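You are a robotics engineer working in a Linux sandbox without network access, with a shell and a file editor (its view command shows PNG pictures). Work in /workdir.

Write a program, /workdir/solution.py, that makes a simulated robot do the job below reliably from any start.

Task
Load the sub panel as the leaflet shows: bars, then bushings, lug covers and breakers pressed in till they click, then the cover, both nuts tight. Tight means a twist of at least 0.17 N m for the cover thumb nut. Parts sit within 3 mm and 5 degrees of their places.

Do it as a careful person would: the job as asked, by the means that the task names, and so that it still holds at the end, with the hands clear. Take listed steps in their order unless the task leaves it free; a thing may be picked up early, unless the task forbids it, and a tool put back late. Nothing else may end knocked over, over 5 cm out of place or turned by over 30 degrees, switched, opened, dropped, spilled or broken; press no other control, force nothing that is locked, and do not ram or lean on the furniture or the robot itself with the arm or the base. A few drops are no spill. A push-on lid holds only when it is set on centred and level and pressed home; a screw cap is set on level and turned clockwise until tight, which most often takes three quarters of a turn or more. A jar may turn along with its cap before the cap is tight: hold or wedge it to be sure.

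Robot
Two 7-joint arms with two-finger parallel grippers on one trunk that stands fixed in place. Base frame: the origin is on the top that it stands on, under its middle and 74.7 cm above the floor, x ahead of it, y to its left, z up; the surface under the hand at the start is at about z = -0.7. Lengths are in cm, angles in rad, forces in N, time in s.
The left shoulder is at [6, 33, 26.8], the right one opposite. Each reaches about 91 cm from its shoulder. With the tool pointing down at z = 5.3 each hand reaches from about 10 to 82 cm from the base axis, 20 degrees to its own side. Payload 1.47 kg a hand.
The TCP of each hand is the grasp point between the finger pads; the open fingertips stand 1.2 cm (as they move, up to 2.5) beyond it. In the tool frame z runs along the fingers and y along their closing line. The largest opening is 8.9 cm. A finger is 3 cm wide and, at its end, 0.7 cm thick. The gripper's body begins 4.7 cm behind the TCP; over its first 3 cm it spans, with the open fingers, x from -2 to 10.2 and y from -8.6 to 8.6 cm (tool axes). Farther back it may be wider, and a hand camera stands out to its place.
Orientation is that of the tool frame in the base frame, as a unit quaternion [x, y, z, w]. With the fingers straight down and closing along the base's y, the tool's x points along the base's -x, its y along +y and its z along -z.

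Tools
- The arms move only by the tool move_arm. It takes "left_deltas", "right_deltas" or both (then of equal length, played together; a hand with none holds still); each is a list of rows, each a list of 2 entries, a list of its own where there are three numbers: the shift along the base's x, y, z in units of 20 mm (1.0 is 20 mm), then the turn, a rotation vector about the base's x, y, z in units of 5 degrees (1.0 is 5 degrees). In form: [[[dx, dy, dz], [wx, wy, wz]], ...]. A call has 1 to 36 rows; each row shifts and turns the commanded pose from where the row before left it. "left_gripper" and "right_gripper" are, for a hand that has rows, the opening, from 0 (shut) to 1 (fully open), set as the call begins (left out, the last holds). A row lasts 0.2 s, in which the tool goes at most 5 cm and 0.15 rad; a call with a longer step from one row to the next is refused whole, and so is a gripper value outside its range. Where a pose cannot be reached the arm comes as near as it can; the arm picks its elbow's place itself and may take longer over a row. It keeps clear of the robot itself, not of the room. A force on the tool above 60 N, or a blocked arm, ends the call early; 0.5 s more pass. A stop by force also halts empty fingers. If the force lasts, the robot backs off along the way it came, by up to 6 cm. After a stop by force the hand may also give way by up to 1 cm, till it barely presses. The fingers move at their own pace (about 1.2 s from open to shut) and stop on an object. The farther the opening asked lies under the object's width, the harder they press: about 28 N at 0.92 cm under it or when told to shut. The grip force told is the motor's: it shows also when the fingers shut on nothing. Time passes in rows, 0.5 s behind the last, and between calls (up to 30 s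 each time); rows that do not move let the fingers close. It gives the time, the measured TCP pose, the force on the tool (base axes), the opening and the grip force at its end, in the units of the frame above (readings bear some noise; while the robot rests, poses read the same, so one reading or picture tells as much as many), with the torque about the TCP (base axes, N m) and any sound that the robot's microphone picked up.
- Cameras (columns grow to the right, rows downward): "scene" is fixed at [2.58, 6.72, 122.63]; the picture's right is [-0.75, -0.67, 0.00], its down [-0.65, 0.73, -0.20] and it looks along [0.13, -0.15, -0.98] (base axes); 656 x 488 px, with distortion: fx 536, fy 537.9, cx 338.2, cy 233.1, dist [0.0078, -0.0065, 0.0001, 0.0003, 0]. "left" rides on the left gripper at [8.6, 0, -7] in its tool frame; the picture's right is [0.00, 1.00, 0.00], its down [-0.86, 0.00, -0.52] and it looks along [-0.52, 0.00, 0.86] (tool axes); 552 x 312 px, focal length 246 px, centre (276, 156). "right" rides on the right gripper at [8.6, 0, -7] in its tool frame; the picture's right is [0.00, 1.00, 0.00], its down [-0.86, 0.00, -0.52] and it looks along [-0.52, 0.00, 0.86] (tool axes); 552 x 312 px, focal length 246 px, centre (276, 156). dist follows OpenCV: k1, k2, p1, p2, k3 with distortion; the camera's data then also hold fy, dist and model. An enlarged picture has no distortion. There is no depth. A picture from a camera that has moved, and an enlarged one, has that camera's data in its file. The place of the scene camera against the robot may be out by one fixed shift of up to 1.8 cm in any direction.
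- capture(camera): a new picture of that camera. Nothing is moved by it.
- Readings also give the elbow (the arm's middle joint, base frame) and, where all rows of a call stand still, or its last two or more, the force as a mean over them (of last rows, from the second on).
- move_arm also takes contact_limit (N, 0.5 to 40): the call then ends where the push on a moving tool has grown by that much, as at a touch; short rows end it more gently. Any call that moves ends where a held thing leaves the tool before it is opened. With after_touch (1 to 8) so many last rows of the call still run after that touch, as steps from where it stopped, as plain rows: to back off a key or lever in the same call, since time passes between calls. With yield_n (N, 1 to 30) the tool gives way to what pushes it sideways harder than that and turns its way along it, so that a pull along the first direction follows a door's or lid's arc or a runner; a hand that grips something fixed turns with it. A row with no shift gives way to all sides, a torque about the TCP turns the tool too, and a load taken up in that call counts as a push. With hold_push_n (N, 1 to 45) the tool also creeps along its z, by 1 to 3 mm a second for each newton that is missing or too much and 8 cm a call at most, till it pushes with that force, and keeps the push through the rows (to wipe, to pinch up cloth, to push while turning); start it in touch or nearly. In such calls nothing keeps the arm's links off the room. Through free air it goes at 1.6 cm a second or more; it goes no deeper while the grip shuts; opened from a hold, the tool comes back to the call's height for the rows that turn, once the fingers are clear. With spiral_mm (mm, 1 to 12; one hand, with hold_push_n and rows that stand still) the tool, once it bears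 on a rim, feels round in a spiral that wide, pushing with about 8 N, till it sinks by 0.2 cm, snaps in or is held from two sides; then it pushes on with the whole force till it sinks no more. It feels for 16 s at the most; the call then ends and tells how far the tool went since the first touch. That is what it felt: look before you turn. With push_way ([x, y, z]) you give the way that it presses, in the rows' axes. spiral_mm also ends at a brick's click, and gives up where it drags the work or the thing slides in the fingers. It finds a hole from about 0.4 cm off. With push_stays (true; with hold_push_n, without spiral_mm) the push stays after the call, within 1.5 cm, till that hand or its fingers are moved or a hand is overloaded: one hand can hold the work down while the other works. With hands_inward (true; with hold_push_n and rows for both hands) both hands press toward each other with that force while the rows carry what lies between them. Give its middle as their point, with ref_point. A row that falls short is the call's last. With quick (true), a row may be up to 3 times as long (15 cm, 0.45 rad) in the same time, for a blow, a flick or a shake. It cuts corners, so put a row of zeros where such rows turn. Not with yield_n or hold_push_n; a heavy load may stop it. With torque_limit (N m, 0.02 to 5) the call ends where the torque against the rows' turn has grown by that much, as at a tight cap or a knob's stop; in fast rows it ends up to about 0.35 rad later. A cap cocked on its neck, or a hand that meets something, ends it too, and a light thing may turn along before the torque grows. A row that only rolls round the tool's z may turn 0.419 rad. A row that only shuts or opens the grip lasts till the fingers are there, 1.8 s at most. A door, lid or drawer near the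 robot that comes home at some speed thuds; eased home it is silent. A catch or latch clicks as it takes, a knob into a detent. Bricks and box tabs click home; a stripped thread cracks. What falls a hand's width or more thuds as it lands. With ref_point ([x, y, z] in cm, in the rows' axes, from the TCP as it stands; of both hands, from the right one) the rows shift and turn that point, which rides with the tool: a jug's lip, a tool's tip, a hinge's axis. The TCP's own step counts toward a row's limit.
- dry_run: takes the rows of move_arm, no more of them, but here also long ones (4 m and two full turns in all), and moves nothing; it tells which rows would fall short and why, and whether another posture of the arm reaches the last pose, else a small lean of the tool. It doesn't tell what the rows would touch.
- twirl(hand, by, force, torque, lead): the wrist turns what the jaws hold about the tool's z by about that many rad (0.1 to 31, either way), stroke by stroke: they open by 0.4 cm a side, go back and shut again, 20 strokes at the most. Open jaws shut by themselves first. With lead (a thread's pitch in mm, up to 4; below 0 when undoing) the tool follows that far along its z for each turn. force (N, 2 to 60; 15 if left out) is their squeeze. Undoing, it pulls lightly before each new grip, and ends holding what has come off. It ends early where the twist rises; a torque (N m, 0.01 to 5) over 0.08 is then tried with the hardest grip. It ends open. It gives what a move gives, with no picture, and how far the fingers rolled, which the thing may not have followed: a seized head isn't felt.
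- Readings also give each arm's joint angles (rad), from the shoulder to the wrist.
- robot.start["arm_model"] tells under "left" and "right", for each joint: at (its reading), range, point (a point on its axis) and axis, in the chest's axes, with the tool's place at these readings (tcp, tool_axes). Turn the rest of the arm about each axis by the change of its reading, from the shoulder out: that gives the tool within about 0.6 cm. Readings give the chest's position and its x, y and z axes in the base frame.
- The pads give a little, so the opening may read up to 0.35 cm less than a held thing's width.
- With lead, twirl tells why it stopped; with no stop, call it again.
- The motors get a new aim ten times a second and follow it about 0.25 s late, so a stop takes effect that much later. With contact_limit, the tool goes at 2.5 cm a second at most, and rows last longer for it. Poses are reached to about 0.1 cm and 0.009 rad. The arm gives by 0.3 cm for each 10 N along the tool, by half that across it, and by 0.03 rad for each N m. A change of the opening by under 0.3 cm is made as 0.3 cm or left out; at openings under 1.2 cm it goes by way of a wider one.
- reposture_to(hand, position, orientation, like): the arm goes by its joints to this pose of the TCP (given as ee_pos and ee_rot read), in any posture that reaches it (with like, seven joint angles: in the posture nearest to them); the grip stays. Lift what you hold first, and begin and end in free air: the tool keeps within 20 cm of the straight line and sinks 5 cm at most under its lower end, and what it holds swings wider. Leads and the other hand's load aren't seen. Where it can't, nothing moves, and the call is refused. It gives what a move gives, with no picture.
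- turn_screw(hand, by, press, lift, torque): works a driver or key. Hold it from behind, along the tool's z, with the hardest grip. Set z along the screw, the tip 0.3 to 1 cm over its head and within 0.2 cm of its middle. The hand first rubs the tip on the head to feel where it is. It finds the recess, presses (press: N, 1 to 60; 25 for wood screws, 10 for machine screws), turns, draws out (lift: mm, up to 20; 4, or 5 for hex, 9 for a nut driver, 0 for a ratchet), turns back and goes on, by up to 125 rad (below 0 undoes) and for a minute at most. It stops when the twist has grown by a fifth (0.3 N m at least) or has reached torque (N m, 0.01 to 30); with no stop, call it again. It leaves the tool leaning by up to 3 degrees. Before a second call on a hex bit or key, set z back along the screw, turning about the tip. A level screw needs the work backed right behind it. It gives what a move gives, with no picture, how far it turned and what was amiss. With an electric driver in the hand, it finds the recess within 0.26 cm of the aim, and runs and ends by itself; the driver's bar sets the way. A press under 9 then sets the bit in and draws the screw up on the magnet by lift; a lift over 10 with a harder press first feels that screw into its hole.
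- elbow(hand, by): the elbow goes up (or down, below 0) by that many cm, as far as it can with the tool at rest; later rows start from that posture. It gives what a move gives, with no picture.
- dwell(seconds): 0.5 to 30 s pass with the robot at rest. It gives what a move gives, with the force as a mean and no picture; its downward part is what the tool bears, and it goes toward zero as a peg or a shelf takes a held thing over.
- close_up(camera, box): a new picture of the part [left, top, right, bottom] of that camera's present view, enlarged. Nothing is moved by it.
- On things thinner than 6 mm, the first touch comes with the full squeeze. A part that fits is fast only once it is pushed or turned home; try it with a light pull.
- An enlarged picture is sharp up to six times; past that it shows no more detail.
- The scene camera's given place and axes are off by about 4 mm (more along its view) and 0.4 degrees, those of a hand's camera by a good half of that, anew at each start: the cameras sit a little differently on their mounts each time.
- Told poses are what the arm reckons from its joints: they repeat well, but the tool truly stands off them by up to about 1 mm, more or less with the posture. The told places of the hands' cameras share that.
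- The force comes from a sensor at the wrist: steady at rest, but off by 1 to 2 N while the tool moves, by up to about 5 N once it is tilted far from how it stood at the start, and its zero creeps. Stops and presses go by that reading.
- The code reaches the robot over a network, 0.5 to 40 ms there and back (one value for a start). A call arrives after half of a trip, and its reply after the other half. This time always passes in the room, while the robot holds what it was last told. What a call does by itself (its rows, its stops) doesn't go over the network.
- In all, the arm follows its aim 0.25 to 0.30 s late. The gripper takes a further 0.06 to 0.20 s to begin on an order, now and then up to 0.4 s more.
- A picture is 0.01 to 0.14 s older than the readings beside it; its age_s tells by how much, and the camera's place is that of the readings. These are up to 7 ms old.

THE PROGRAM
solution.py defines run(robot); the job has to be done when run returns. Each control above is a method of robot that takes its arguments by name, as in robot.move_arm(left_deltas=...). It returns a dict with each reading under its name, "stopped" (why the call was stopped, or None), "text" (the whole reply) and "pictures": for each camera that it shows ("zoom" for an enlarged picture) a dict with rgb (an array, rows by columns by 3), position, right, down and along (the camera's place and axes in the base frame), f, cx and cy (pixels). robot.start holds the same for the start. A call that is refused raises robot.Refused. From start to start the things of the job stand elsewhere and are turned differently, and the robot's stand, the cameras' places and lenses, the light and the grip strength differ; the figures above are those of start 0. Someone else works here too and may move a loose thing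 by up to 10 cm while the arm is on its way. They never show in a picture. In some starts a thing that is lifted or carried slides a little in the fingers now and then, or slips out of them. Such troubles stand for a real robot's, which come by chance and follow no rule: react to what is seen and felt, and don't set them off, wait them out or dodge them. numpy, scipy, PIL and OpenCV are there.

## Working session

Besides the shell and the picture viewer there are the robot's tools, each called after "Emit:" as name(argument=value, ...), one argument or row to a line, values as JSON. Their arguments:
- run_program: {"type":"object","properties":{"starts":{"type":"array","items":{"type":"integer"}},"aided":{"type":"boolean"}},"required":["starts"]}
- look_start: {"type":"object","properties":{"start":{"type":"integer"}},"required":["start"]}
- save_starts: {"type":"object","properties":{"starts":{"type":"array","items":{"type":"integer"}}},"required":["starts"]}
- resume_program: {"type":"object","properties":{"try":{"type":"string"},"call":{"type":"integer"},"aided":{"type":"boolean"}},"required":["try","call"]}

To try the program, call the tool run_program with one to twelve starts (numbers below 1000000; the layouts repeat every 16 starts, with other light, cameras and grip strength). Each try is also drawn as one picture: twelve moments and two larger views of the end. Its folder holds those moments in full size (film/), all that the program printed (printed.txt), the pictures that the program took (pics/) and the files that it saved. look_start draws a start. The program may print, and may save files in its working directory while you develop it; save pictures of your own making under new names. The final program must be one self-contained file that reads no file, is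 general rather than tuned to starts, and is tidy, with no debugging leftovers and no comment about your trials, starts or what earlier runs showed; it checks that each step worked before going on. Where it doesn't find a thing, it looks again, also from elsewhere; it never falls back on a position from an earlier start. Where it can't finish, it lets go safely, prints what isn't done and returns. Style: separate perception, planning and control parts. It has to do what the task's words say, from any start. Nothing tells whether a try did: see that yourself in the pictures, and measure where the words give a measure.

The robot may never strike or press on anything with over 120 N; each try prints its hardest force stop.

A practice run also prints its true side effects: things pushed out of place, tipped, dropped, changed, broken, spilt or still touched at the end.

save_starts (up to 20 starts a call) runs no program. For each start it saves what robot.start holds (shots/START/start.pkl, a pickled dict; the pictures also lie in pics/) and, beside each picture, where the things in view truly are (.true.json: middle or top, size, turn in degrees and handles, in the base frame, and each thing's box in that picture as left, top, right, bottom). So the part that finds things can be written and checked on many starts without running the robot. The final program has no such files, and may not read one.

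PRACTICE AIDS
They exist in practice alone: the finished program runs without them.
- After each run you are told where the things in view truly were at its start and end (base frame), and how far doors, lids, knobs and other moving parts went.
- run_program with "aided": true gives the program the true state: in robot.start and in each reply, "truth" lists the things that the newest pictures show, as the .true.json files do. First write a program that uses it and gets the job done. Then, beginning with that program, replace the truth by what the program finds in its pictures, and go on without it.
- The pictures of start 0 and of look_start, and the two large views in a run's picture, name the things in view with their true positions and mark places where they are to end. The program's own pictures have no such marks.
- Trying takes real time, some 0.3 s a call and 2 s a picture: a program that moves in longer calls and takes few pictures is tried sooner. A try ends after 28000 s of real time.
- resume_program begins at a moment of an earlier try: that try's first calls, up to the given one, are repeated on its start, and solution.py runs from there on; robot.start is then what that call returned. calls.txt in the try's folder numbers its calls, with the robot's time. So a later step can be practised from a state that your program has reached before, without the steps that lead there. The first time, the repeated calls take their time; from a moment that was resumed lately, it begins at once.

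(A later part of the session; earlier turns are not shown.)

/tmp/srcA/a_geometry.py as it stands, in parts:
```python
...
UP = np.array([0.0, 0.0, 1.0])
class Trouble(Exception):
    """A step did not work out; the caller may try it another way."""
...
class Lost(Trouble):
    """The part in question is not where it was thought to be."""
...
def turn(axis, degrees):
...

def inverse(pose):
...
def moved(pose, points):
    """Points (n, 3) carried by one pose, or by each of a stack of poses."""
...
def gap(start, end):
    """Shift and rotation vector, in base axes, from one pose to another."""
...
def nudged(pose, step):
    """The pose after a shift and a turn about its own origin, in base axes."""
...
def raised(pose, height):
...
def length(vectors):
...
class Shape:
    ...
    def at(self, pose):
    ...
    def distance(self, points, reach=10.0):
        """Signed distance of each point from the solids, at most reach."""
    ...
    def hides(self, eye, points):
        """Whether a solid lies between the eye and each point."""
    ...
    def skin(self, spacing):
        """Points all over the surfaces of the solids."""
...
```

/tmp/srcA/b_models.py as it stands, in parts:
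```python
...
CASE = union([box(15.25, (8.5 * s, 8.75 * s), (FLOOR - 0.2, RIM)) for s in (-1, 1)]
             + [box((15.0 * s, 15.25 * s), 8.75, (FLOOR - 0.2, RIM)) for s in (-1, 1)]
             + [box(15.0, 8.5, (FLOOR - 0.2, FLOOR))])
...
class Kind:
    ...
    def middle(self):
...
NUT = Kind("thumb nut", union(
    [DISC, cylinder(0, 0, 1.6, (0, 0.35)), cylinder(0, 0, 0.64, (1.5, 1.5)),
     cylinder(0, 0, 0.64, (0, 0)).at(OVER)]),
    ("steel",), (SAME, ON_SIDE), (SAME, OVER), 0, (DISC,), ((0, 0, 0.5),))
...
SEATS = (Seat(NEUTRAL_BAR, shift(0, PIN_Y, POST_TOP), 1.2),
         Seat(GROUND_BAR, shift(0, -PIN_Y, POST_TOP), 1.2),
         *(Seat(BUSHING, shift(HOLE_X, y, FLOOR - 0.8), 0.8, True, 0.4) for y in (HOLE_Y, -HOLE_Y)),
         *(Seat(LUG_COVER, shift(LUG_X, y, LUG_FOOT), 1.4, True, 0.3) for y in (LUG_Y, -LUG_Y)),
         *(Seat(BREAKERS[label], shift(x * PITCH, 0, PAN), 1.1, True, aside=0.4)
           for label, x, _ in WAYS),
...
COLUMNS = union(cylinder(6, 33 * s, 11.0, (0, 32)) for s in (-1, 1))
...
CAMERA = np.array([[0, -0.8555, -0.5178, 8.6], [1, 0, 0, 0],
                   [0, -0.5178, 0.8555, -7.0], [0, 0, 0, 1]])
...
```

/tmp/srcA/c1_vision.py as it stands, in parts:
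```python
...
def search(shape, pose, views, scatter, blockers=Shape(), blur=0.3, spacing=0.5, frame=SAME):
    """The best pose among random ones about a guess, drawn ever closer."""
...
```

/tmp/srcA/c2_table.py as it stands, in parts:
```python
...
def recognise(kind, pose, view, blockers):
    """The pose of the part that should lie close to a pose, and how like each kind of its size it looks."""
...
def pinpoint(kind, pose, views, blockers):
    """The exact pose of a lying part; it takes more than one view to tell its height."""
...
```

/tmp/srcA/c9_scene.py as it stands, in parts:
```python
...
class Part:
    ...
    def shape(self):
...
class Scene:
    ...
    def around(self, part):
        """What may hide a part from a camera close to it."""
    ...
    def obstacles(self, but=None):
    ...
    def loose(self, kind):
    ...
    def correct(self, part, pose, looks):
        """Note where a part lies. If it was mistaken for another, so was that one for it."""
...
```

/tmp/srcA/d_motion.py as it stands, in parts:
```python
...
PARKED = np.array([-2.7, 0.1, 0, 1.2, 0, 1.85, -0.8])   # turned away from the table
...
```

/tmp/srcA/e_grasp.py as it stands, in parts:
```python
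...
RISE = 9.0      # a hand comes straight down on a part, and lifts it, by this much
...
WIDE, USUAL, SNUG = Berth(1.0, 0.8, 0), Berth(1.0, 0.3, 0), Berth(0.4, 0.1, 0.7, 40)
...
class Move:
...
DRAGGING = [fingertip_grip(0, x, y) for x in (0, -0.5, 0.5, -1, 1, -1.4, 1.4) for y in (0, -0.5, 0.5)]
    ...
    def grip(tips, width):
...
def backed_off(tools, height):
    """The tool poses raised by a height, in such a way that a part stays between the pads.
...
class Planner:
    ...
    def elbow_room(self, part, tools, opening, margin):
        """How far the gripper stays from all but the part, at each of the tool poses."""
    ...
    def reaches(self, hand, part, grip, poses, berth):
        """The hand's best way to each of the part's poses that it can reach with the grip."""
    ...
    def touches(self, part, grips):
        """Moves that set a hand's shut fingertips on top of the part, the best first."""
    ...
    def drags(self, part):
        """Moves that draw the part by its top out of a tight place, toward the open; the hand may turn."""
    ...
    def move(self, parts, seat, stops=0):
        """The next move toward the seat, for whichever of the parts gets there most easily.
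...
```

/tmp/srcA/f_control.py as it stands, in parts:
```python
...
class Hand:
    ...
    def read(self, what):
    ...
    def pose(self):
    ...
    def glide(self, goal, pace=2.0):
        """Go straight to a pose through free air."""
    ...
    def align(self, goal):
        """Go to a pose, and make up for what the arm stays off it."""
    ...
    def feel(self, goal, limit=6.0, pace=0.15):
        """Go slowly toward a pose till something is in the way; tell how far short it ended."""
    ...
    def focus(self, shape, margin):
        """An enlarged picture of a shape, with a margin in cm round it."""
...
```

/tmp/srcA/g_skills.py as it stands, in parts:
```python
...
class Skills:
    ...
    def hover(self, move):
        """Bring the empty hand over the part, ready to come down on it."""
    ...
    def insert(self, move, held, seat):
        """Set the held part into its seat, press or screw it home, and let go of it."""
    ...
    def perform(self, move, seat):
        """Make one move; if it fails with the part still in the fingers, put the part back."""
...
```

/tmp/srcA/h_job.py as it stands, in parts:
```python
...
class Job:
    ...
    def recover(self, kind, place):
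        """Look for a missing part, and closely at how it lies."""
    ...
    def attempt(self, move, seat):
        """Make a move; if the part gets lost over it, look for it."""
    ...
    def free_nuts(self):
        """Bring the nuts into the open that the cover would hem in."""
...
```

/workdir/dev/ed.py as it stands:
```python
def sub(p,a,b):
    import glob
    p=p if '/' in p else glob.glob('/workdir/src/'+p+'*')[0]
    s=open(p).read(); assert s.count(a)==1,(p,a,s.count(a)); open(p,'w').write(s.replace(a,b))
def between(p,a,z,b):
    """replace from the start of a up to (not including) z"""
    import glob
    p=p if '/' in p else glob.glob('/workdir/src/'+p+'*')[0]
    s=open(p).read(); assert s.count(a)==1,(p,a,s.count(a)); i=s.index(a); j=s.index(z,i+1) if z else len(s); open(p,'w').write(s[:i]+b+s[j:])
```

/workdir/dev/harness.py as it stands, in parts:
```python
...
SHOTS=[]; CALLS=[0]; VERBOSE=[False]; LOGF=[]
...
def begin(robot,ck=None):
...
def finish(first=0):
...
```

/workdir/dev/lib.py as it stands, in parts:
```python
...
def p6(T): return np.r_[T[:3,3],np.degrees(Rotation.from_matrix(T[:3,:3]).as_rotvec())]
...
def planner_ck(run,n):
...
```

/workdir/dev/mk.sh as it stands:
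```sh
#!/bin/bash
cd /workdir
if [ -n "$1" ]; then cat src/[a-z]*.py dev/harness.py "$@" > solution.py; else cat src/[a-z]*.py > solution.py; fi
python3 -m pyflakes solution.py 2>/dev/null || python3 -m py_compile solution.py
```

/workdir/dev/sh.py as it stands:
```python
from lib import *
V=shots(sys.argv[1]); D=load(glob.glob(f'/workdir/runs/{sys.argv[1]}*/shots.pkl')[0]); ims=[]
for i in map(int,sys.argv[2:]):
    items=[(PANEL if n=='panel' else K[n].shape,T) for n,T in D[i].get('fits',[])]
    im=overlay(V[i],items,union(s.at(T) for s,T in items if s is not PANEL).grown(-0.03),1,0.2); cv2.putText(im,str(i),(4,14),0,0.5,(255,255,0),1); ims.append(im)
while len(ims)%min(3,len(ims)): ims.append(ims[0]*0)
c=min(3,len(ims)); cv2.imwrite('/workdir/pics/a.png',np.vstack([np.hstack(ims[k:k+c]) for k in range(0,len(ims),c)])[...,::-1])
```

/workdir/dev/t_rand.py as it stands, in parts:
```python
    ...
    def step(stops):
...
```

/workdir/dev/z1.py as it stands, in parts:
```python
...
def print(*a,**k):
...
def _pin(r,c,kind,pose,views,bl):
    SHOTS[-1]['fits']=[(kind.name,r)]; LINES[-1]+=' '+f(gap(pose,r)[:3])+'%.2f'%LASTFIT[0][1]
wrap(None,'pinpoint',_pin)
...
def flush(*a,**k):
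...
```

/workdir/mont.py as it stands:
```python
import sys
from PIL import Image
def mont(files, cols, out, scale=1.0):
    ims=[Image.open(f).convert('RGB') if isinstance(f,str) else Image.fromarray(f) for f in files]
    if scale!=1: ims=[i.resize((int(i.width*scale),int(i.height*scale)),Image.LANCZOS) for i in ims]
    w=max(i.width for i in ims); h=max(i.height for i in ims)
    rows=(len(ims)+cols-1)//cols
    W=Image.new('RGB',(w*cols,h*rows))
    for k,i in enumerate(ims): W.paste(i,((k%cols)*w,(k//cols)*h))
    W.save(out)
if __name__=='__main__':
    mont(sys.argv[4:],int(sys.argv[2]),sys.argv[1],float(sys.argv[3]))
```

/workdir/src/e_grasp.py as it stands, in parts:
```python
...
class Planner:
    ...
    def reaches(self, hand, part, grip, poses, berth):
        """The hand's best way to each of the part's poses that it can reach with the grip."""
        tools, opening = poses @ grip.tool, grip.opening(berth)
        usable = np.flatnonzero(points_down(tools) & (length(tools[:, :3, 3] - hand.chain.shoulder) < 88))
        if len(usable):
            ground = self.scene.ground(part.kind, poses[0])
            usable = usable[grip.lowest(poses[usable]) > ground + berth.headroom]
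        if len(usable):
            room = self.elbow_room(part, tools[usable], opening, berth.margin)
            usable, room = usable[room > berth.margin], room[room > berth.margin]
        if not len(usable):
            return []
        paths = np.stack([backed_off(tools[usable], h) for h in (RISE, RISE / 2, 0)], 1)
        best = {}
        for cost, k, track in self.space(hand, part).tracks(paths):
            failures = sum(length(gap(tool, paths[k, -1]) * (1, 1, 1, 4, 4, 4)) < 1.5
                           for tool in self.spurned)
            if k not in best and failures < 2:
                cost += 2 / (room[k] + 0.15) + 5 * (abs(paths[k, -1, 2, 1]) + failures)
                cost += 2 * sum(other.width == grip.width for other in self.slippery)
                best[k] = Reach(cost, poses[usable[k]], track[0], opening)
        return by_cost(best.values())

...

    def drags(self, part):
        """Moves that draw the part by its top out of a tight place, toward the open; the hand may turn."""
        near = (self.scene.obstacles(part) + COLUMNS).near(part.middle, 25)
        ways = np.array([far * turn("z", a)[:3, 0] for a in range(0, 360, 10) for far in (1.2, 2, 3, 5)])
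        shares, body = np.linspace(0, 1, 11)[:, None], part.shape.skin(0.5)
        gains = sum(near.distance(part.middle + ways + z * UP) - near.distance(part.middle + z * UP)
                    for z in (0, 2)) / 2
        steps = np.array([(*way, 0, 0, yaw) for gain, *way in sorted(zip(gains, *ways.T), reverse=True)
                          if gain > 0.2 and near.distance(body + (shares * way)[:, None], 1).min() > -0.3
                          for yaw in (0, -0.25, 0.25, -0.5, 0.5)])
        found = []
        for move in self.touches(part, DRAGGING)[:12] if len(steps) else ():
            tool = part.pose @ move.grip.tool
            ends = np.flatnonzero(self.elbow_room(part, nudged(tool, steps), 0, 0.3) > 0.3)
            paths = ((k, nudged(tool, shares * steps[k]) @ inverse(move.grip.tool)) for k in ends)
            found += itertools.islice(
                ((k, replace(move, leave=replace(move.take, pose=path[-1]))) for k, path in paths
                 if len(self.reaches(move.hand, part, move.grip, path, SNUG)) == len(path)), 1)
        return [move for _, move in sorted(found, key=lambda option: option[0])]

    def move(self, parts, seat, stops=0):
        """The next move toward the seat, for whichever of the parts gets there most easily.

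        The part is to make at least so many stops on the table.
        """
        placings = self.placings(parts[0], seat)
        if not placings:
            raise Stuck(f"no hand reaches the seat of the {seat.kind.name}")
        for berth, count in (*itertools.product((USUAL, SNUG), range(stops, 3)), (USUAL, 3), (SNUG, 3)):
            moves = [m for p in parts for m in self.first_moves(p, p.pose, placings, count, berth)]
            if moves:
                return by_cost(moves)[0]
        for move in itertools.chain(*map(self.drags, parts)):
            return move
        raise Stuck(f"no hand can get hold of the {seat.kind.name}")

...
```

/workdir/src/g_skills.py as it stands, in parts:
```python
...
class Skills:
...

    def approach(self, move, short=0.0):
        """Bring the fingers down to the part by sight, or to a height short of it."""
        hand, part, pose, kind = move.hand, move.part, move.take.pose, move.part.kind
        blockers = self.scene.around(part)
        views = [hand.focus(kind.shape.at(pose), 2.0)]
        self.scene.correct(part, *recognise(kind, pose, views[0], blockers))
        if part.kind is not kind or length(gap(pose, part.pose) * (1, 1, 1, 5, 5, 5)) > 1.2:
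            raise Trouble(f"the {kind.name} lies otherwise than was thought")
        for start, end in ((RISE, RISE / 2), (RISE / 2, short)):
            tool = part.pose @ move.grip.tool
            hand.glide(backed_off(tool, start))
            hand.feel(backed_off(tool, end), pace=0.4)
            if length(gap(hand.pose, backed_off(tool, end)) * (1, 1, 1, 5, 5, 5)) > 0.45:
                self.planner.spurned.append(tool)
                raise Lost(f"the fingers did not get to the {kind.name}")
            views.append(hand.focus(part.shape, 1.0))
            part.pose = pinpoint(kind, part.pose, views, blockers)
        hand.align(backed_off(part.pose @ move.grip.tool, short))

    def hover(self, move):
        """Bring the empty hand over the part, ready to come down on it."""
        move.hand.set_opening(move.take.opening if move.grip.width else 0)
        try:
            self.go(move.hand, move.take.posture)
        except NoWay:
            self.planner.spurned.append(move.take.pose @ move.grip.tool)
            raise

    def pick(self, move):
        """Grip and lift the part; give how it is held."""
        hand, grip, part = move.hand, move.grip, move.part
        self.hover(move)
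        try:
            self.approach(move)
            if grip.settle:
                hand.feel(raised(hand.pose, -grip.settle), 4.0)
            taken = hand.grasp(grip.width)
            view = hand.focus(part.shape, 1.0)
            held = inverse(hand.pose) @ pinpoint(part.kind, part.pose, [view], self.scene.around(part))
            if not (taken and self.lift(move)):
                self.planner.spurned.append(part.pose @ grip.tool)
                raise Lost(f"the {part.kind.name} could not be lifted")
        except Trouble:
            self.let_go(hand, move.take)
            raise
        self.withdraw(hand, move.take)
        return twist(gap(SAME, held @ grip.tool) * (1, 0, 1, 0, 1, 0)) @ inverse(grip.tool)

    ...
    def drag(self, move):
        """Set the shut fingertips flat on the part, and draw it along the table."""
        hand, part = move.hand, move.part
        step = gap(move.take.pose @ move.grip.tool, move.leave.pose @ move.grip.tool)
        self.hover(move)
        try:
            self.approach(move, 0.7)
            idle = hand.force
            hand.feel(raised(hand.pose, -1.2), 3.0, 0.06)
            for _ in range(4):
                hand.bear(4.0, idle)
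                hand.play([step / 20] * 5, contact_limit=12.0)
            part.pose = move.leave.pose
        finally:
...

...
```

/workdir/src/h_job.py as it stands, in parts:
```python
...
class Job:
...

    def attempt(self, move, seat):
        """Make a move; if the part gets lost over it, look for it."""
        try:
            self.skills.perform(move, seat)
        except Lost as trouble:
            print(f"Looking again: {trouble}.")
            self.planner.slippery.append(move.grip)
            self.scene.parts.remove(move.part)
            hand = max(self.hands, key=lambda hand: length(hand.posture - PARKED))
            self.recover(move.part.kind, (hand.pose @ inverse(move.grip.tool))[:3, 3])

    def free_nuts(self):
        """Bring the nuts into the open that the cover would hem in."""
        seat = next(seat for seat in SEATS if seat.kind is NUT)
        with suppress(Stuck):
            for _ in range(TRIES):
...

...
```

```bash
cd /workdir && python3 dev/sh.py 054_start69 100 101 103 && cp pics/a.png pics/b.png && python3 dev/sh.py 054_start66 355 357 358 && python3 -c "
import cv2,numpy as np
cv2.imwrite('pics/a.png',cv2.resize(np.vstack([cv2.imread('pics/b.png'),cv2.imread('pics/a.png')]),None,fx=0.75,fy=0.75,interpolation=cv2.INTER_AREA))"; grep -A3 'not be lifted' runs/054_start66/trace.txt | cut -c1-200; python3 dev/lg.py 054_start69 right 392 402 | cut -c1-150; grep -h " [lr]D" data/rand_?.txt | cut -c1-130; cat data/rand_?.txt | awk '{t=substr($NF,2)+0; if (t>45) print}' | cut -c1-130 | wc -l
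```

```text
** Looking again: the thumb nut could not be lifted. c1359 s359
  search [46.0 38.0 8.4]
  review [46 38] c1380 t2545 gone [] new ['thumb nut[38.4 42.3 0.2]up1.0'] missing [] strays 5
  spot [38 42 0] [2] c1393 s375+4 t2567 [38.4 42.3 0.1] tilt0 sup0.79 [('thumb nut', 0)]
392 move_arm {contact_limit: 6.0} [17.84,30.01,6.79] F [-0.5,-0.5,0.7] T [0.08,-0.12,-0.01] 3.01 0.1
393 close_up {camera: right, }  F  T   
394 move_arm {} [18.06,29.96,7.01] F [-1.0,-0.5,0.5] T [0.07,-0.17,-0.02] 3.01 0.1
395 move_arm {contact_limit: 6.0} [16.82,29.59,2.44] F [-0.6,-0.3,0.8] T [0.05,-0.14,-0.01] 3.01 0.0
396 close_up {camera: right, }  F  T   
397 move_arm {contact_limit: 8.0} [16.68,29.61,2.32] F [-0.5,-0.4,0.6] T [0.06,-0.13,-0.02] 3.01 0.0
398 move_arm {contact_limit: 8.0} [16.75,29.58,2.32] F [-0.9,-0.6,0.7] T [0.1,-0.18,-0.02] 3.01 0.1
399 move_arm {right_gripper: 0.16216216216216217} [16.75,29.57,2.31] F [-0.9,-0.7,0.5] T [0.1,-0.17,-0.02] 1.41 0.2
400 close_up {camera: right, }  F  T   
401 move_arm {right_gripper: 0.33783783783783783} [16.76,29.57,2.3] F [-0.9,-0.6,0.4] T [0.08,-0.16,-0.02] 3.01 0.1
402 move_arm {} [19.1,30.19,11.22] F [-0.9,-0.5,0.3] T [0.07,-0.17,0.0] 3.01 0.1
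34 17 neutral n2 [ 30. -26.] [17.5  2.8] [ 0.7  5.5  9.5 28.7 15. ] lD7 l13  t12
7
```

View /workdir/pics/a.png

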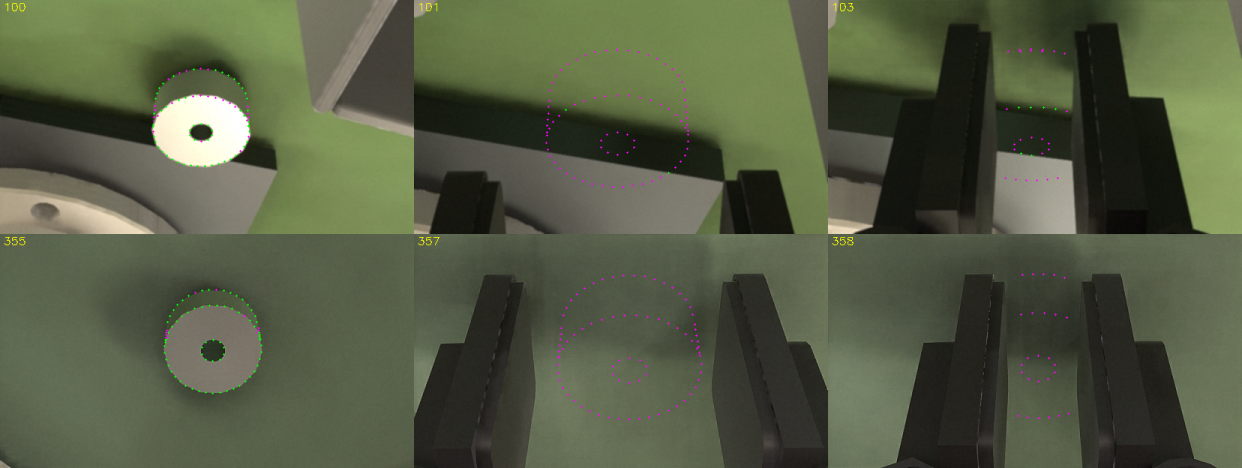

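```bash
cd /workdir && python3 - <<'E'
import sys; sys.path.insert(0,'dev')
from ed import *
between('g_','    def approach(self','    def hover(self','''    def glance(self, hand, part, margin):
        """A list with an enlarged view of the part; an empty one if known things hide it."""
        hidden = self.scene.around(part).hides((hand.pose @ CAMERA)[:3, 3], part.shape.skin(0.5))
        return [hand.focus(part.shape, margin)] if hidden.mean() < 0.6 else []

    def approach(self, move, short=0.0):
        """Bring the fingers down to the part, or to a height short of it, by sight where it shows."""
        hand, part, kind = move.hand, move.part, move.part.kind
        part.pose, blockers = move.take.pose, self.scene.around(part)
        views = self.glance(hand, part, 2.0)
        for view in views:
            self.scene.correct(part, *recognise(kind, part.pose, view, blockers))
        if part.kind is not kind or length(gap(move.take.pose, part.pose) * (1, 1, 1, 5, 5, 5)) > 1.2:
            raise Trouble(f"the {kind.name} lies otherwise than was thought")
        for start, end in ((RISE, RISE / 2), (RISE / 2, short)):
            tool = part.pose @ move.grip.tool
            hand.glide(backed_off(tool, start))
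            hand.feel(backed_off(tool, end), pace=0.4)
            if length(gap(hand.pose, backed_off(tool, end)) * (1, 1, 1, 5, 5, 5)) > 0.45:
                self.planner.spurned.append(tool)
                raise Lost(f"the fingers did not get to the {kind.name}")
            views += self.glance(hand, part, 1.0)
            part.pose = pinpoint(kind, part.pose, views, blockers)
        hand.align(backed_off(part.pose @ move.grip.tool, short))

''')
sub('g_','''            view = hand.focus(part.shape, 1.0)
            held = inverse(hand.pose) @ pinpoint(part.kind, part.pose, [view], self.scene.around(part))
''','''            views = self.glance(hand, part, 1.0)
            held = inverse(hand.pose) @ pinpoint(part.kind, part.pose, views, self.scene.around(part))
''')
sub('g_','''            hand.feel(raised(hand.pose, -1.2), 3.0, 0.06)
''','''            if hand.feel(raised(hand.pose, -1.4), 3.0, 0.06) < 0.15:
                raise Lost(f"the fingertips did not touch the {part.kind.name}")
''')
sub('e_','''        best = {}
        for cost, k, track''','''        cameras, best = (paths[:, 0] @ CAMERA)[:, :3, 3], {}
        hidden = CASE.at(self.scene.panel).hides((poses[0] @ part.kind.middle)[:3, 3], cameras)
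        for cost, k, track''')
sub('e_',"5 * (abs(paths[k, -1, 2, 1]) + failures)","5 * (abs(paths[k, -1, 2, 1]) + failures) + 4 * hidden[k]")
sub('dev/z1.py',"    SHOTS[-1]['fits']=[(kind.name,r)]; LINES","    if views: SHOTS[-1]['fits']=[(kind.name,r)]; LINES")
E
sed -n 204,226p src/c1_vision.py; ls runs/054_start50 | grep ck_ | sort -t_ -k2 -n | head -12 | tr '\n' ' '; grep -m1 'w0.0' runs/054_start66/trace.txt
```

```text
def fit(shape, pose, views, leeway, blockers=Shape(), reach=0.4, spacing=0.3, frame=SAME):
    """Draw a pose onto the edges in the views, from up to about reach cm away.

    The leeway tells how far it may go along and about each axis of the frame.
    Gives the pose and the share of its edges that the views bear out.
    """
    prior, support, axes = pose, 0.0, np.kron(np.eye(2), frame[:3, :3])
    for stage, share in enumerate((1, 0.7, 0.5, 0.35, 0.25, 0.15, 0.1)):
        if stage in (0, 3):
            edges = [(v, *visible_edges(v, shape, pose, blockers, spacing)) for v in views]
            edges = [e for e in edges if len(e[1]) > 3]
        if not edges:
            return pose, 0.0
        scales = np.array([view.scale(pose[:3, 3]) for view, _, _ in edges])
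        reaches = np.maximum(1.5, max(0.04, share * reach) * scales)
        rows = [edge_equations(v, pose, p, t, r) for (v, p, t), r in zip(edges, reaches)]
        misses, clear, slopes, _ = map(np.concatenate, zip(*rows))
        pose = nudged(pose, axes @ robust_step(slopes @ axes, misses, clear, np.mean(reaches),
                                               gap(prior, pose) @ axes, np.array(leeway, float)))
        allowed = np.repeat(np.maximum(1.3, 0.045 * scales), [len(p) for _, p, _ in edges])
        support = float(np.mean(clear * (np.abs(misses) < allowed)))
    return pose, support

ck_116.pkl ck_174.pkl ck_176.pkl ck_218.pkl ck_290.pkl ck_316.pkl ck_366.pkl ck_418.pkl ck_481.pkl ck_540.pkl ck_608.pkl ck_672.pkl thumb nut right to [15 22]up1 from [18.2 26.7 0.3] up1.0 w0.0 tilt0 cost19 c402 t659
```

```bash
cd /workdir && cat > dev/x.py <<'E'

def run(robot):
    import glob
    t=robot.start['time']
    ck='/workdir/runs/054_start50/ck_366.pkl' if any(l.split()[0].rstrip(':.')=='366' and abs(float(re.search(r'([\d.]+) s',l)[1])-t)<1.5 for l in open('/workdir/runs/054_start50/calls.txt') if l.strip()) else '/workdir/runs/054_start66/ck_402.pkl'
    job=begin(robot,ck); globals()['TRIES']=5
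    try: job.free_nuts(); print('done',ck,[p.middle for p in job.scene.loose(NUT)])
    except Trouble as e: print('FAILED',e)
    finally: flush(); finish()
E
dev/mk.sh dev/z1.py dev/x.py; sed -n 366,368p runs/054_start50/calls.txt
```

```text
366 475.9 s close_up
367 504.7 s move_arm
368 505.6 s reposture_to
```

```bash
cd /workdir && cat > dev/x.py <<'E'

def run(robot):
    ck=open('/workdir/dev/ck.txt').read().strip()
    job=begin(robot,ck); globals()['TRIES']=5
    try: job.free_nuts(); print('done',ck,[p.middle for p in job.scene.loose(NUT)])
    except Trouble as e: print('FAILED',e)
    finally: flush(); finish()
E
dev/mk.sh dev/z1.py dev/x.py; echo /workdir/runs/054_start50/ck_366.pkl > dev/ck.txt
```

```text
(no output)
```

Emit:
resume_program(
  try="054_start50",
  call=366,
  aided=true,
)

```text
start 50: the program ran to its end; ended at 529 s after 20 calls; force stops 0; side effects: none; picture: runs/055_start50/film.png
truly, at the start (base frame, cm): silver neutral bar middle [57.1, -22.1, 0.2], turned -88.0 degrees; copper ground bar middle [47.2, -0.1, 0.2], turned -93.0 degrees; gray panel cover middle [44.9, 56.2, 2.1], turned -17.0 degrees; black double breaker middle [32.3, -23.5, 1.9], turned -50.0 degrees; gray single breaker middle [29.6, -8.7, 0.7], turned -44.0 degrees; black single breaker middle [19.4, -30.7, 0.7], turned -153.0 degrees; gray double breaker middle [44.3, 23.3, 1.9], turned -5.0 degrees; white single breaker middle [12.5, -9.1, 0.7], turned -81.0 degrees; black single breaker middle [49.3, -19.5, 0.7], turned 97.0 degrees; black cable bushing middle [41.7, 6.1, 0.6], turned -128.0 degrees; yellow lug cover middle [12.5, 24.4, 0.5], turned 66.0 degrees; cover thumb nut middle [18.3, 26.7, 0.2], turned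 108.0 degrees; black cable bushing middle [6.5, 21.9, 0.6], turned -42.0 degrees; yellow lug cover middle [45.1, 34.1, 0.5], turned 21.0 degrees; leaflet middle [64.8, 19.4, 12.7], turned -87.0 degrees; panel cover rest middle [41.8, 52.4, 0.1], turned -89.0 degrees
truly, at the end (base frame, cm): silver neutral bar middle [57.1, -22.1, 0.2], turned -88.0 degrees; copper ground bar middle [47.2, -0.1, 0.2], turned -93.0 degrees; gray panel cover middle [44.9, 56.2, 2.1], turned -17.0 degrees; black double breaker middle [32.3, -23.5, 1.9], turned -50.0 degrees; gray single breaker middle [29.6, -8.7, 0.7], turned -44.0 degrees; black single breaker middle [19.4, -30.7, 0.7], turned -153.0 degrees; gray double breaker middle [44.3, 23.3, 1.9], turned -5.0 degrees; white single breaker middle [12.5, -9.1, 0.7], turned -81.0 degrees; black single breaker middle [49.3, -19.5, 0.7], turned 97.0 degrees; black cable bushing middle [33.0, 2.7, 1.9], turned -21.0 degrees; yellow lug cover middle [25.7, 27.6, 4.4], turned 94.0 degrees; cover thumb nut middle [17.1, 25.8, 0.2], turned 115.0 degrees; yellow lug cover middle [30.9, 28.0, 4.4], turned 4.0 degrees; panel cover rest middle [41.8, 52.4, 0.1], turned -89.0 degrees
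done /workdir/runs/054_start50/ck_366.pkl [array([24.85, 33.15,  0.29]), array([15.04, 22.16,  0.24])]
```

```bash
cd /workdir && cat runs/055_start50/trace.txt | cut -c1-200; python3 dev/lg.py 055_start50 right 370 390 | cut -c1-220; grep -h stopped runs/055_start50/log.txt | cut -c1-330 | sort | uniq -c
```

```text
thumb nut right to [15 22]up1 from [18.1 26.7 0.2] up1.0 w0.0 tilt0 cost30 c366 t405
    [16.73,26.10>3.37] 3.37/2 3.36/5 3.25/3 3.06/0
** done /workdir/runs/054_start50/ck_366.pkl [array([24.85, 33.15,  0.29]), array([15.04, 22.16,  0.24])] c386 s0
370 move_arm {} [16.78,26.18,12.47] F [0.0,-0.1,0.4] T [0.01,-0.01,0.02] 0.0 22.7
371 move_arm {contact_limit: 6.0} [16.76,26.19,7.83] F [-0.1,-0.1,0.3] T [0.01,-0.02,0.02] 0.0 22.3
372 move_arm {} [16.81,26.06,7.97] F [0.1,0.2,0.0] T [-0.03,0.01,0.02] 0.0 23.3
373 move_arm {contact_limit: 6.0} [16.82,26.18,4.09] F [-0.3,-0.1,0.0] T [0.0,-0.05,0.02] 0.0 22.8
374 move_arm {contact_limit: 8.0} [16.72,26.1,4.1] F [-0.1,0.2,0.3] T [-0.03,-0.01,0.01] 0.0 22.7
375 move_arm {contact_limit: 8.0} [16.81,26.2,4.12] F [0.0,0.1,0.2] T [-0.02,0.0,0.01] 0.0 22.3
376 move_arm {contact_limit: 8.0} [16.74,26.1,4.09] F [0.1,0.0,0.1] T [0.01,0.01,0.01] 0.0 22.7
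377 move_arm {contact_limit: 3.0} [16.73,26.1,3.37] F [0.1,0.2,0.4] T [-0.02,-0.01,0.02] 0.0 22.3 stopped in row 15 (right hand): the force on the tool changed by as much as was asked; the
378 move_arm {} [16.73,26.12,3.37] F [0.1,0.1,2.5] T [0.0,0.0,0.01] 0.0 22.2
379 move_arm {contact_limit: 12.0} [15.97,25.16,3.36] F [0.1,1.3,2.6] T [0.01,-0.03,0.04] 0.0 22.8
380 move_arm {} [15.98,25.17,3.36] F [-0.1,-0.4,5.0] T [-0.03,0.0,0.02] 0.0 22.1
381 move_arm {contact_limit: 12.0} [15.09,24.19,3.25] F [-1.1,-0.3,3.2] T [-0.03,0.01,0.01] 0.0 22.7
382 move_arm {} [15.09,24.2,3.25] F [-1.1,-0.6,3.3] T [0.01,0.01,0.02] 0.0 23.0
383 move_arm {contact_limit: 12.0} [14.29,23.29,3.17] F [0.0,0.0,0.1] T [0.0,0.0,0.02] 0.0 22.9
384 move_arm {} [14.36,23.26,3.06] F [-0.1,0.0,0.1] T [-0.01,-0.02,0.02] 0.0 22.6
385 move_arm {contact_limit: 12.0} [13.54,22.34,3.06] F [0.1,0.3,-0.1] T [-0.05,0.01,0.01] 0.0 22.5
386 move_arm {} [13.55,22.34,12.46] F [0.3,0.2,0.4] T [-0.03,0.03,0.01] 0.0 23.0
      1 stopped in row 15 (right hand): the force on the tool changed by as much as was asked; the commanded pose now lies on the row's line, as far along as the tool got
```

```bash
cd /workdir && python3 - <<'E'
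import sys; sys.path.insert(0,'dev')
from ed import *
between('e_','    def drags(self','    def move(self','''    def drags(self, part):
        """Moves that draw the part by its top out of a tight place, toward the open; the hand may turn."""
        def openness(step):
            return near.distance(part.middle + step[:3] + np.outer((0, 2), UP)).mean()

        near = (self.scene.obstacles(part) + COLUMNS).near(part.middle, 25)
        body, shares, found = part.kind.shape.skin(0.5), np.linspace(0, 1, 11)[:, None], []
        room = min(0.3, near.distance(moved(part.pose, body)).min() - 0.05)
        steps = [(*far * turn("z", a)[:3, 0], 0, 0, yaw) for a in range(0, 360, 10)
                 for far in (1.2, 2, 3, 5) for yaw in (0, -0.25, 0.25, -0.5, 0.5, -0.75, 0.75)]
        steps = np.array(sorted(steps, key=openness, reverse=True))
        useful = np.array([openness(step) for step in steps]) > openness(np.zeros(3)) + 0.2
        for move in self.touches(part, DRAGGING)[:12]:
            tool = part.pose @ move.grip.tool
            ends = np.flatnonzero(useful & (self.elbow_room(part, nudged(tool, steps), 0, 0.2) > 0.2))
            paths = ((k, nudged(tool, shares * steps[k]) @ inverse(move.grip.tool)) for k in ends)
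            found += itertools.islice(
                ((k, replace(move, leave=replace(move.take, pose=path[-1]))) for k, path in paths
                 if near.distance(moved(path, body), 1).min() > room
                 and len(self.reaches(move.hand, part, move.grip, path, SNUG)) == len(path)), 1)
        return [move for _, move in sorted(found, key=lambda option: option[0])]

''')
between('h_','    def attempt','    def free_nuts','''    def attempt(self, move, seat):
        """Make a move; if the part was dragged or got lost, look where it has got to."""
        try:
            self.skills.perform(move, seat)
            if move.grip.width:
                return
        except Lost as trouble:
            print(f"Looking again: {trouble}.")
            self.planner.slippery.append(move.grip)
        self.scene.parts.remove(move.part)
        hand = max(self.hands, key=lambda hand: length(hand.posture - PARKED))
        self.recover(move.part.kind, (hand.pose @ inverse(move.grip.tool))[:3, 3])

''')
E
cat > dev/r.py <<'E'
from lib import *
for run,n in (('054_start50',366),('054_start66',402),('054_start50',418)):
    S,rig,pl=planner_ck(run,n)
    p=min(S.loose(NUT),key=lambda p:p.middle[0])
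    for i in range(5):
        t0=time.time(); m=pl.move([p],SEATS[-1],1)
        print(m.hand.name,m.grip.width,p6(inverse(S.panel)@m.leave.pose)[:2],p6(inverse(S.panel)@m.take.pose@m.grip.tool)[:2],gap(m.take.pose,m.leave.pose)[5].round(2),'%.0f'%(time.time()-t0),flush=True); p.pose=m.leave.pose
        if m.grip.width: break
E
python3 dev/r.py; dev/mk.sh dev/z1.py dev/x.py
```

```text
Traceback (most recent call last):
  File "/workdir/dev/r.py", line 6, in <module>
    t0=time.time(); m=pl.move([p],SEATS[-1],1)
                      ~~~~~~~^^^^^^^^^^^^^^^^^
  File "/workdir/src/e_grasp.py", line 463, in move
    raise Stuck(f"no hand can get hold of the {seat.kind.name}")
lib.Stuck: no hand can get hold of the thumb nut
```

Emit:
resume_program(
  try="054_start50",
  call=366,
  aided=true,
)

```text
start 50: the program ran to its end; ended at 476 s after 0 calls; force stops 0; side effects: none; picture: runs/056_start50/film.png
truly, at the start (base frame, cm): silver neutral bar middle [57.1, -22.1, 0.2], turned -88.0 degrees; copper ground bar middle [47.2, -0.1, 0.2], turned -93.0 degrees; gray panel cover middle [44.9, 56.2, 2.1], turned -17.0 degrees; black double breaker middle [32.3, -23.5, 1.9], turned -50.0 degrees; gray single breaker middle [29.6, -8.7, 0.7], turned -44.0 degrees; black single breaker middle [19.4, -30.7, 0.7], turned -153.0 degrees; gray double breaker middle [44.3, 23.3, 1.9], turned -5.0 degrees; white single breaker middle [12.5, -9.1, 0.7], turned -81.0 degrees; black single breaker middle [49.3, -19.5, 0.7], turned 97.0 degrees; black cable bushing middle [41.7, 6.1, 0.6], turned -128.0 degrees; yellow lug cover middle [12.5, 24.4, 0.5], turned 66.0 degrees; cover thumb nut middle [18.3, 26.7, 0.2], turned 108.0 degrees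; black cable bushing middle [6.5, 21.9, 0.6], turned -42.0 degrees; yellow lug cover middle [45.1, 34.1, 0.5], turned 21.0 degrees; leaflet middle [64.8, 19.4, 12.7], turned -87.0 degrees; panel cover rest middle [41.8, 52.4, 0.1], turned -89.0 degrees
truly, at the end (base frame, cm): silver neutral bar middle [57.1, -22.1, 0.2], turned -88.0 degrees; copper ground bar middle [47.2, -0.1, 0.2], turned -93.0 degrees; gray panel cover middle [44.9, 56.2, 2.1], turned -17.0 degrees; black double breaker middle [32.3, -23.5, 1.9], turned -50.0 degrees; gray single breaker middle [29.6, -8.7, 0.7], turned -44.0 degrees; black single breaker middle [19.4, -30.7, 0.7], turned -153.0 degrees; gray double breaker middle [44.3, 23.3, 1.9], turned -5.0 degrees; white single breaker middle [12.5, -9.1, 0.7], turned -81.0 degrees; black single breaker middle [49.3, -19.5, 0.7], turned 97.0 degrees; black cable bushing middle [33.0, 2.7, 1.9], turned -21.0 degrees; yellow lug cover middle [25.7, 27.6, 4.4], turned 94.0 degrees; cover thumb nut middle [18.3, 26.7, 0.2], turned 108.0 degrees; yellow lug cover middle [30.9, 28.0, 4.4], turned 4.0 degrees; cover thumb nut middle [24.9, 33.1, 0.2], turned 67.0 degrees; panel cover rest middle [41.8, 52.4, 0.1], turned -89.0 degrees; leaflet middle [64.8, 19.4, 12.7], turned -87.0 degrees
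done /workdir/runs/054_start50/ck_366.pkl [array([24.85, 33.15,  0.29]), array([18.14, 26.72,  0.24])]
```

```bash
cd /workdir && wc -l src/* && cat dev/mk.sh && cat dev/r.py && cat dev/x.py && cat dev/ck.txt && cat dev/lib.py
```

```text
   263 src/a_geometry.py
   262 src/b_models.py
   305 src/c1_vision.py
   264 src/c2_table.py
   153 src/c3_strays.py
   132 src/c9_scene.py
   253 src/d_motion.py
   470 src/e_grasp.py
   248 src/f_control.py
   268 src/g_skills.py
   215 src/h_job.py
  2833 total
#!/bin/bash
cd /workdir
if [ -n "$1" ]; then cat src/[a-z]*.py dev/harness.py "$@" > solution.py; else cat src/[a-z]*.py > solution.py; fi
python3 -m pyflakes solution.py 2>/dev/null || python3 -m py_compile solution.py
from lib import *
for run,n in (('054_start50',366),('054_start66',402),('054_start50',418)):
    S,rig,pl=planner_ck(run,n)
    p=min(S.loose(NUT),key=lambda p:p.middle[0])
    for i in range(5):
        t0=time.time(); m=pl.move([p],SEATS[-1],1)
        print(m.hand.name,m.grip.width,p6(inverse(S.panel)@m.leave.pose)[:2],p6(inverse(S.panel)@m.take.pose@m.grip.tool)[:2],gap(m.take.pose,m.leave.pose)[5].round(2),'%.0f'%(time.time()-t0),flush=True); p.pose=m.leave.pose
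        if m.grip.width: break

def run(robot):
    ck=open('/workdir/dev/ck.txt').read().strip()
    job=begin(robot,ck); globals()['TRIES']=5
    try: job.free_nuts(); print('done',ck,[p.middle for p in job.scene.loose(NUT)])
    except Trouble as e: print('FAILED',e)
    finally: flush(); finish()
/workdir/runs/054_start50/ck_366.pkl
import sys,glob,pickle,time,json
sys.path.insert(0,'/workdir'); sys.path.insert(0,'/workdir/dev')
for _f in sorted(glob.glob('/workdir/src/[a-z]*.py')):
    exec(compile(open(_f).read(),_f,'exec'),globals())
from mont import mont
np.set_printoptions(precision=3,suppress=True,linewidth=170)
def load(f): return pickle.load(open(f,'rb'))
def tool_of(st,h):
    T=shift(*st[h+'_ee_pos']); T[:3,:3]=Rotation.from_quat(st[h+'_ee_rot']).as_matrix(); return T
def views_of(L,fixes):
    out=[]
    for p in L:
        h=p['cam']; v=View(p,fixes[h],tool_of(p['st'],h),p['st'][h+'_opening']); v.tag=p.get('tag'); v.hand=h; v.st=p['st']; out.append(v)
    return out
def overlay(v,items,blockers=Shape(),s=2,spacing=0.25,crop=None):
    im=cv2.resize(v.rgb,None,fx=s,fy=s,interpolation=cv2.INTER_CUBIC)
    for shape,pose in items:
        p,t=visible_edges(v,shape,pose,blockers,spacing)
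        if not len(p): continue
        uv,n=edge_normals(v,moved(pose,p),t@pose[:3,:3].T)
        m,c=nearest_edges(v,uv,n,2)
        for q,mm,cc in zip(uv,m,c):
            x,y=((q+0.5)*s-0.5).round().astype(int)
            cv2.circle(im,(int(x),int(y)),1,(0,255,0) if abs(mm)<1 and cc>0.5 else (255,0,255),-1)
    return im
def p6(T): return np.r_[T[:3,3],np.degrees(Rotation.from_matrix(T[:3,:3]).as_rotvec())]

def survey(s):
    fx={'left':Lens(),'right':Lens()}
    V=views_of(load(f'/workdir/data/survey{s}.pkl'),fx)
    for l in fx.values(): l.learn_colours([v for v in V if v.tag=='survey'])
    tr={(t['name'],tuple(t['centre'])):t for v in V for t in v.st.get('truth',[])}
    return V,fx,list(tr.values())
def shots(run):
    out=[]; import re
    hands={int(a):b for a,b in re.findall(r"\n(\d+) (?:close_up|capture) \{'camera': '(\w+)'",'\n'+open(glob.glob(f'/workdir/runs/{run}*/log.txt')[0]).read())}
    for d in load(glob.glob(f'/workdir/runs/{run}*/shots.pkl')[0]):
        l=Lens(); l.fix,l.table,l.grey=d['fix'],d['table'],d['grey']; v=View(d['shot'],l,d['tool'],d['opening']); v.call=d['call']; v.opening=d['opening']; v.hand=hands.get(d['call']); v.truth=d.get('truth',[]); v.d=d; v.number=len(out); out.append(v)
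    return out
K={s.kind.name:s.kind for s in SEATS}
def scene_ck(f):
    d=load(f); S=Scene(d['table'],Shape(**d['top']),d['panel'],Shape(**d['fixtures']),Shape(**d['strays'])+Shape(**d.get('rest',{})),[Part(K[n],T,s) for n,T,s in d['parts']]); return S
def rect(v,pose,z,xr,yr,ppc=60):
    x,y=np.meshgrid(np.arange(*xr,1/ppc),np.arange(yr[1],yr[0],-1/ppc))
    return sample(v.rgb,v.project(moved(pose,np.stack([x,y,0*x+z],-1).reshape(-1,3))).reshape(*x.shape,2))
def planner_ck(run,n):
    f=sorted(glob.glob(f"/workdir/runs/{run}*/[cr][kv]_{n}.pkl"))[0]; S=scene_ck(f)
    class R: start=load(f)['start']
    rig=Rig(R); return S,rig,Planner(list(rig.hands.values()),S)
def reading_at(run,n,rig):
    import re
    t=open(glob.glob(f'/workdir/runs/{run}*/log.txt')[0]).read(); r=dict(rig.reading)
    for blk in re.split(r'\n(?=\d+ [a-z_]+ \{)',t):
        if int(blk.split()[0])<=n:
            for k,v in re.findall(r'\n((?:left|right)_[a-z_ ]+): ([\[\d].*)',blk): r[k]=json.loads(v)
    rig.reading=r
```

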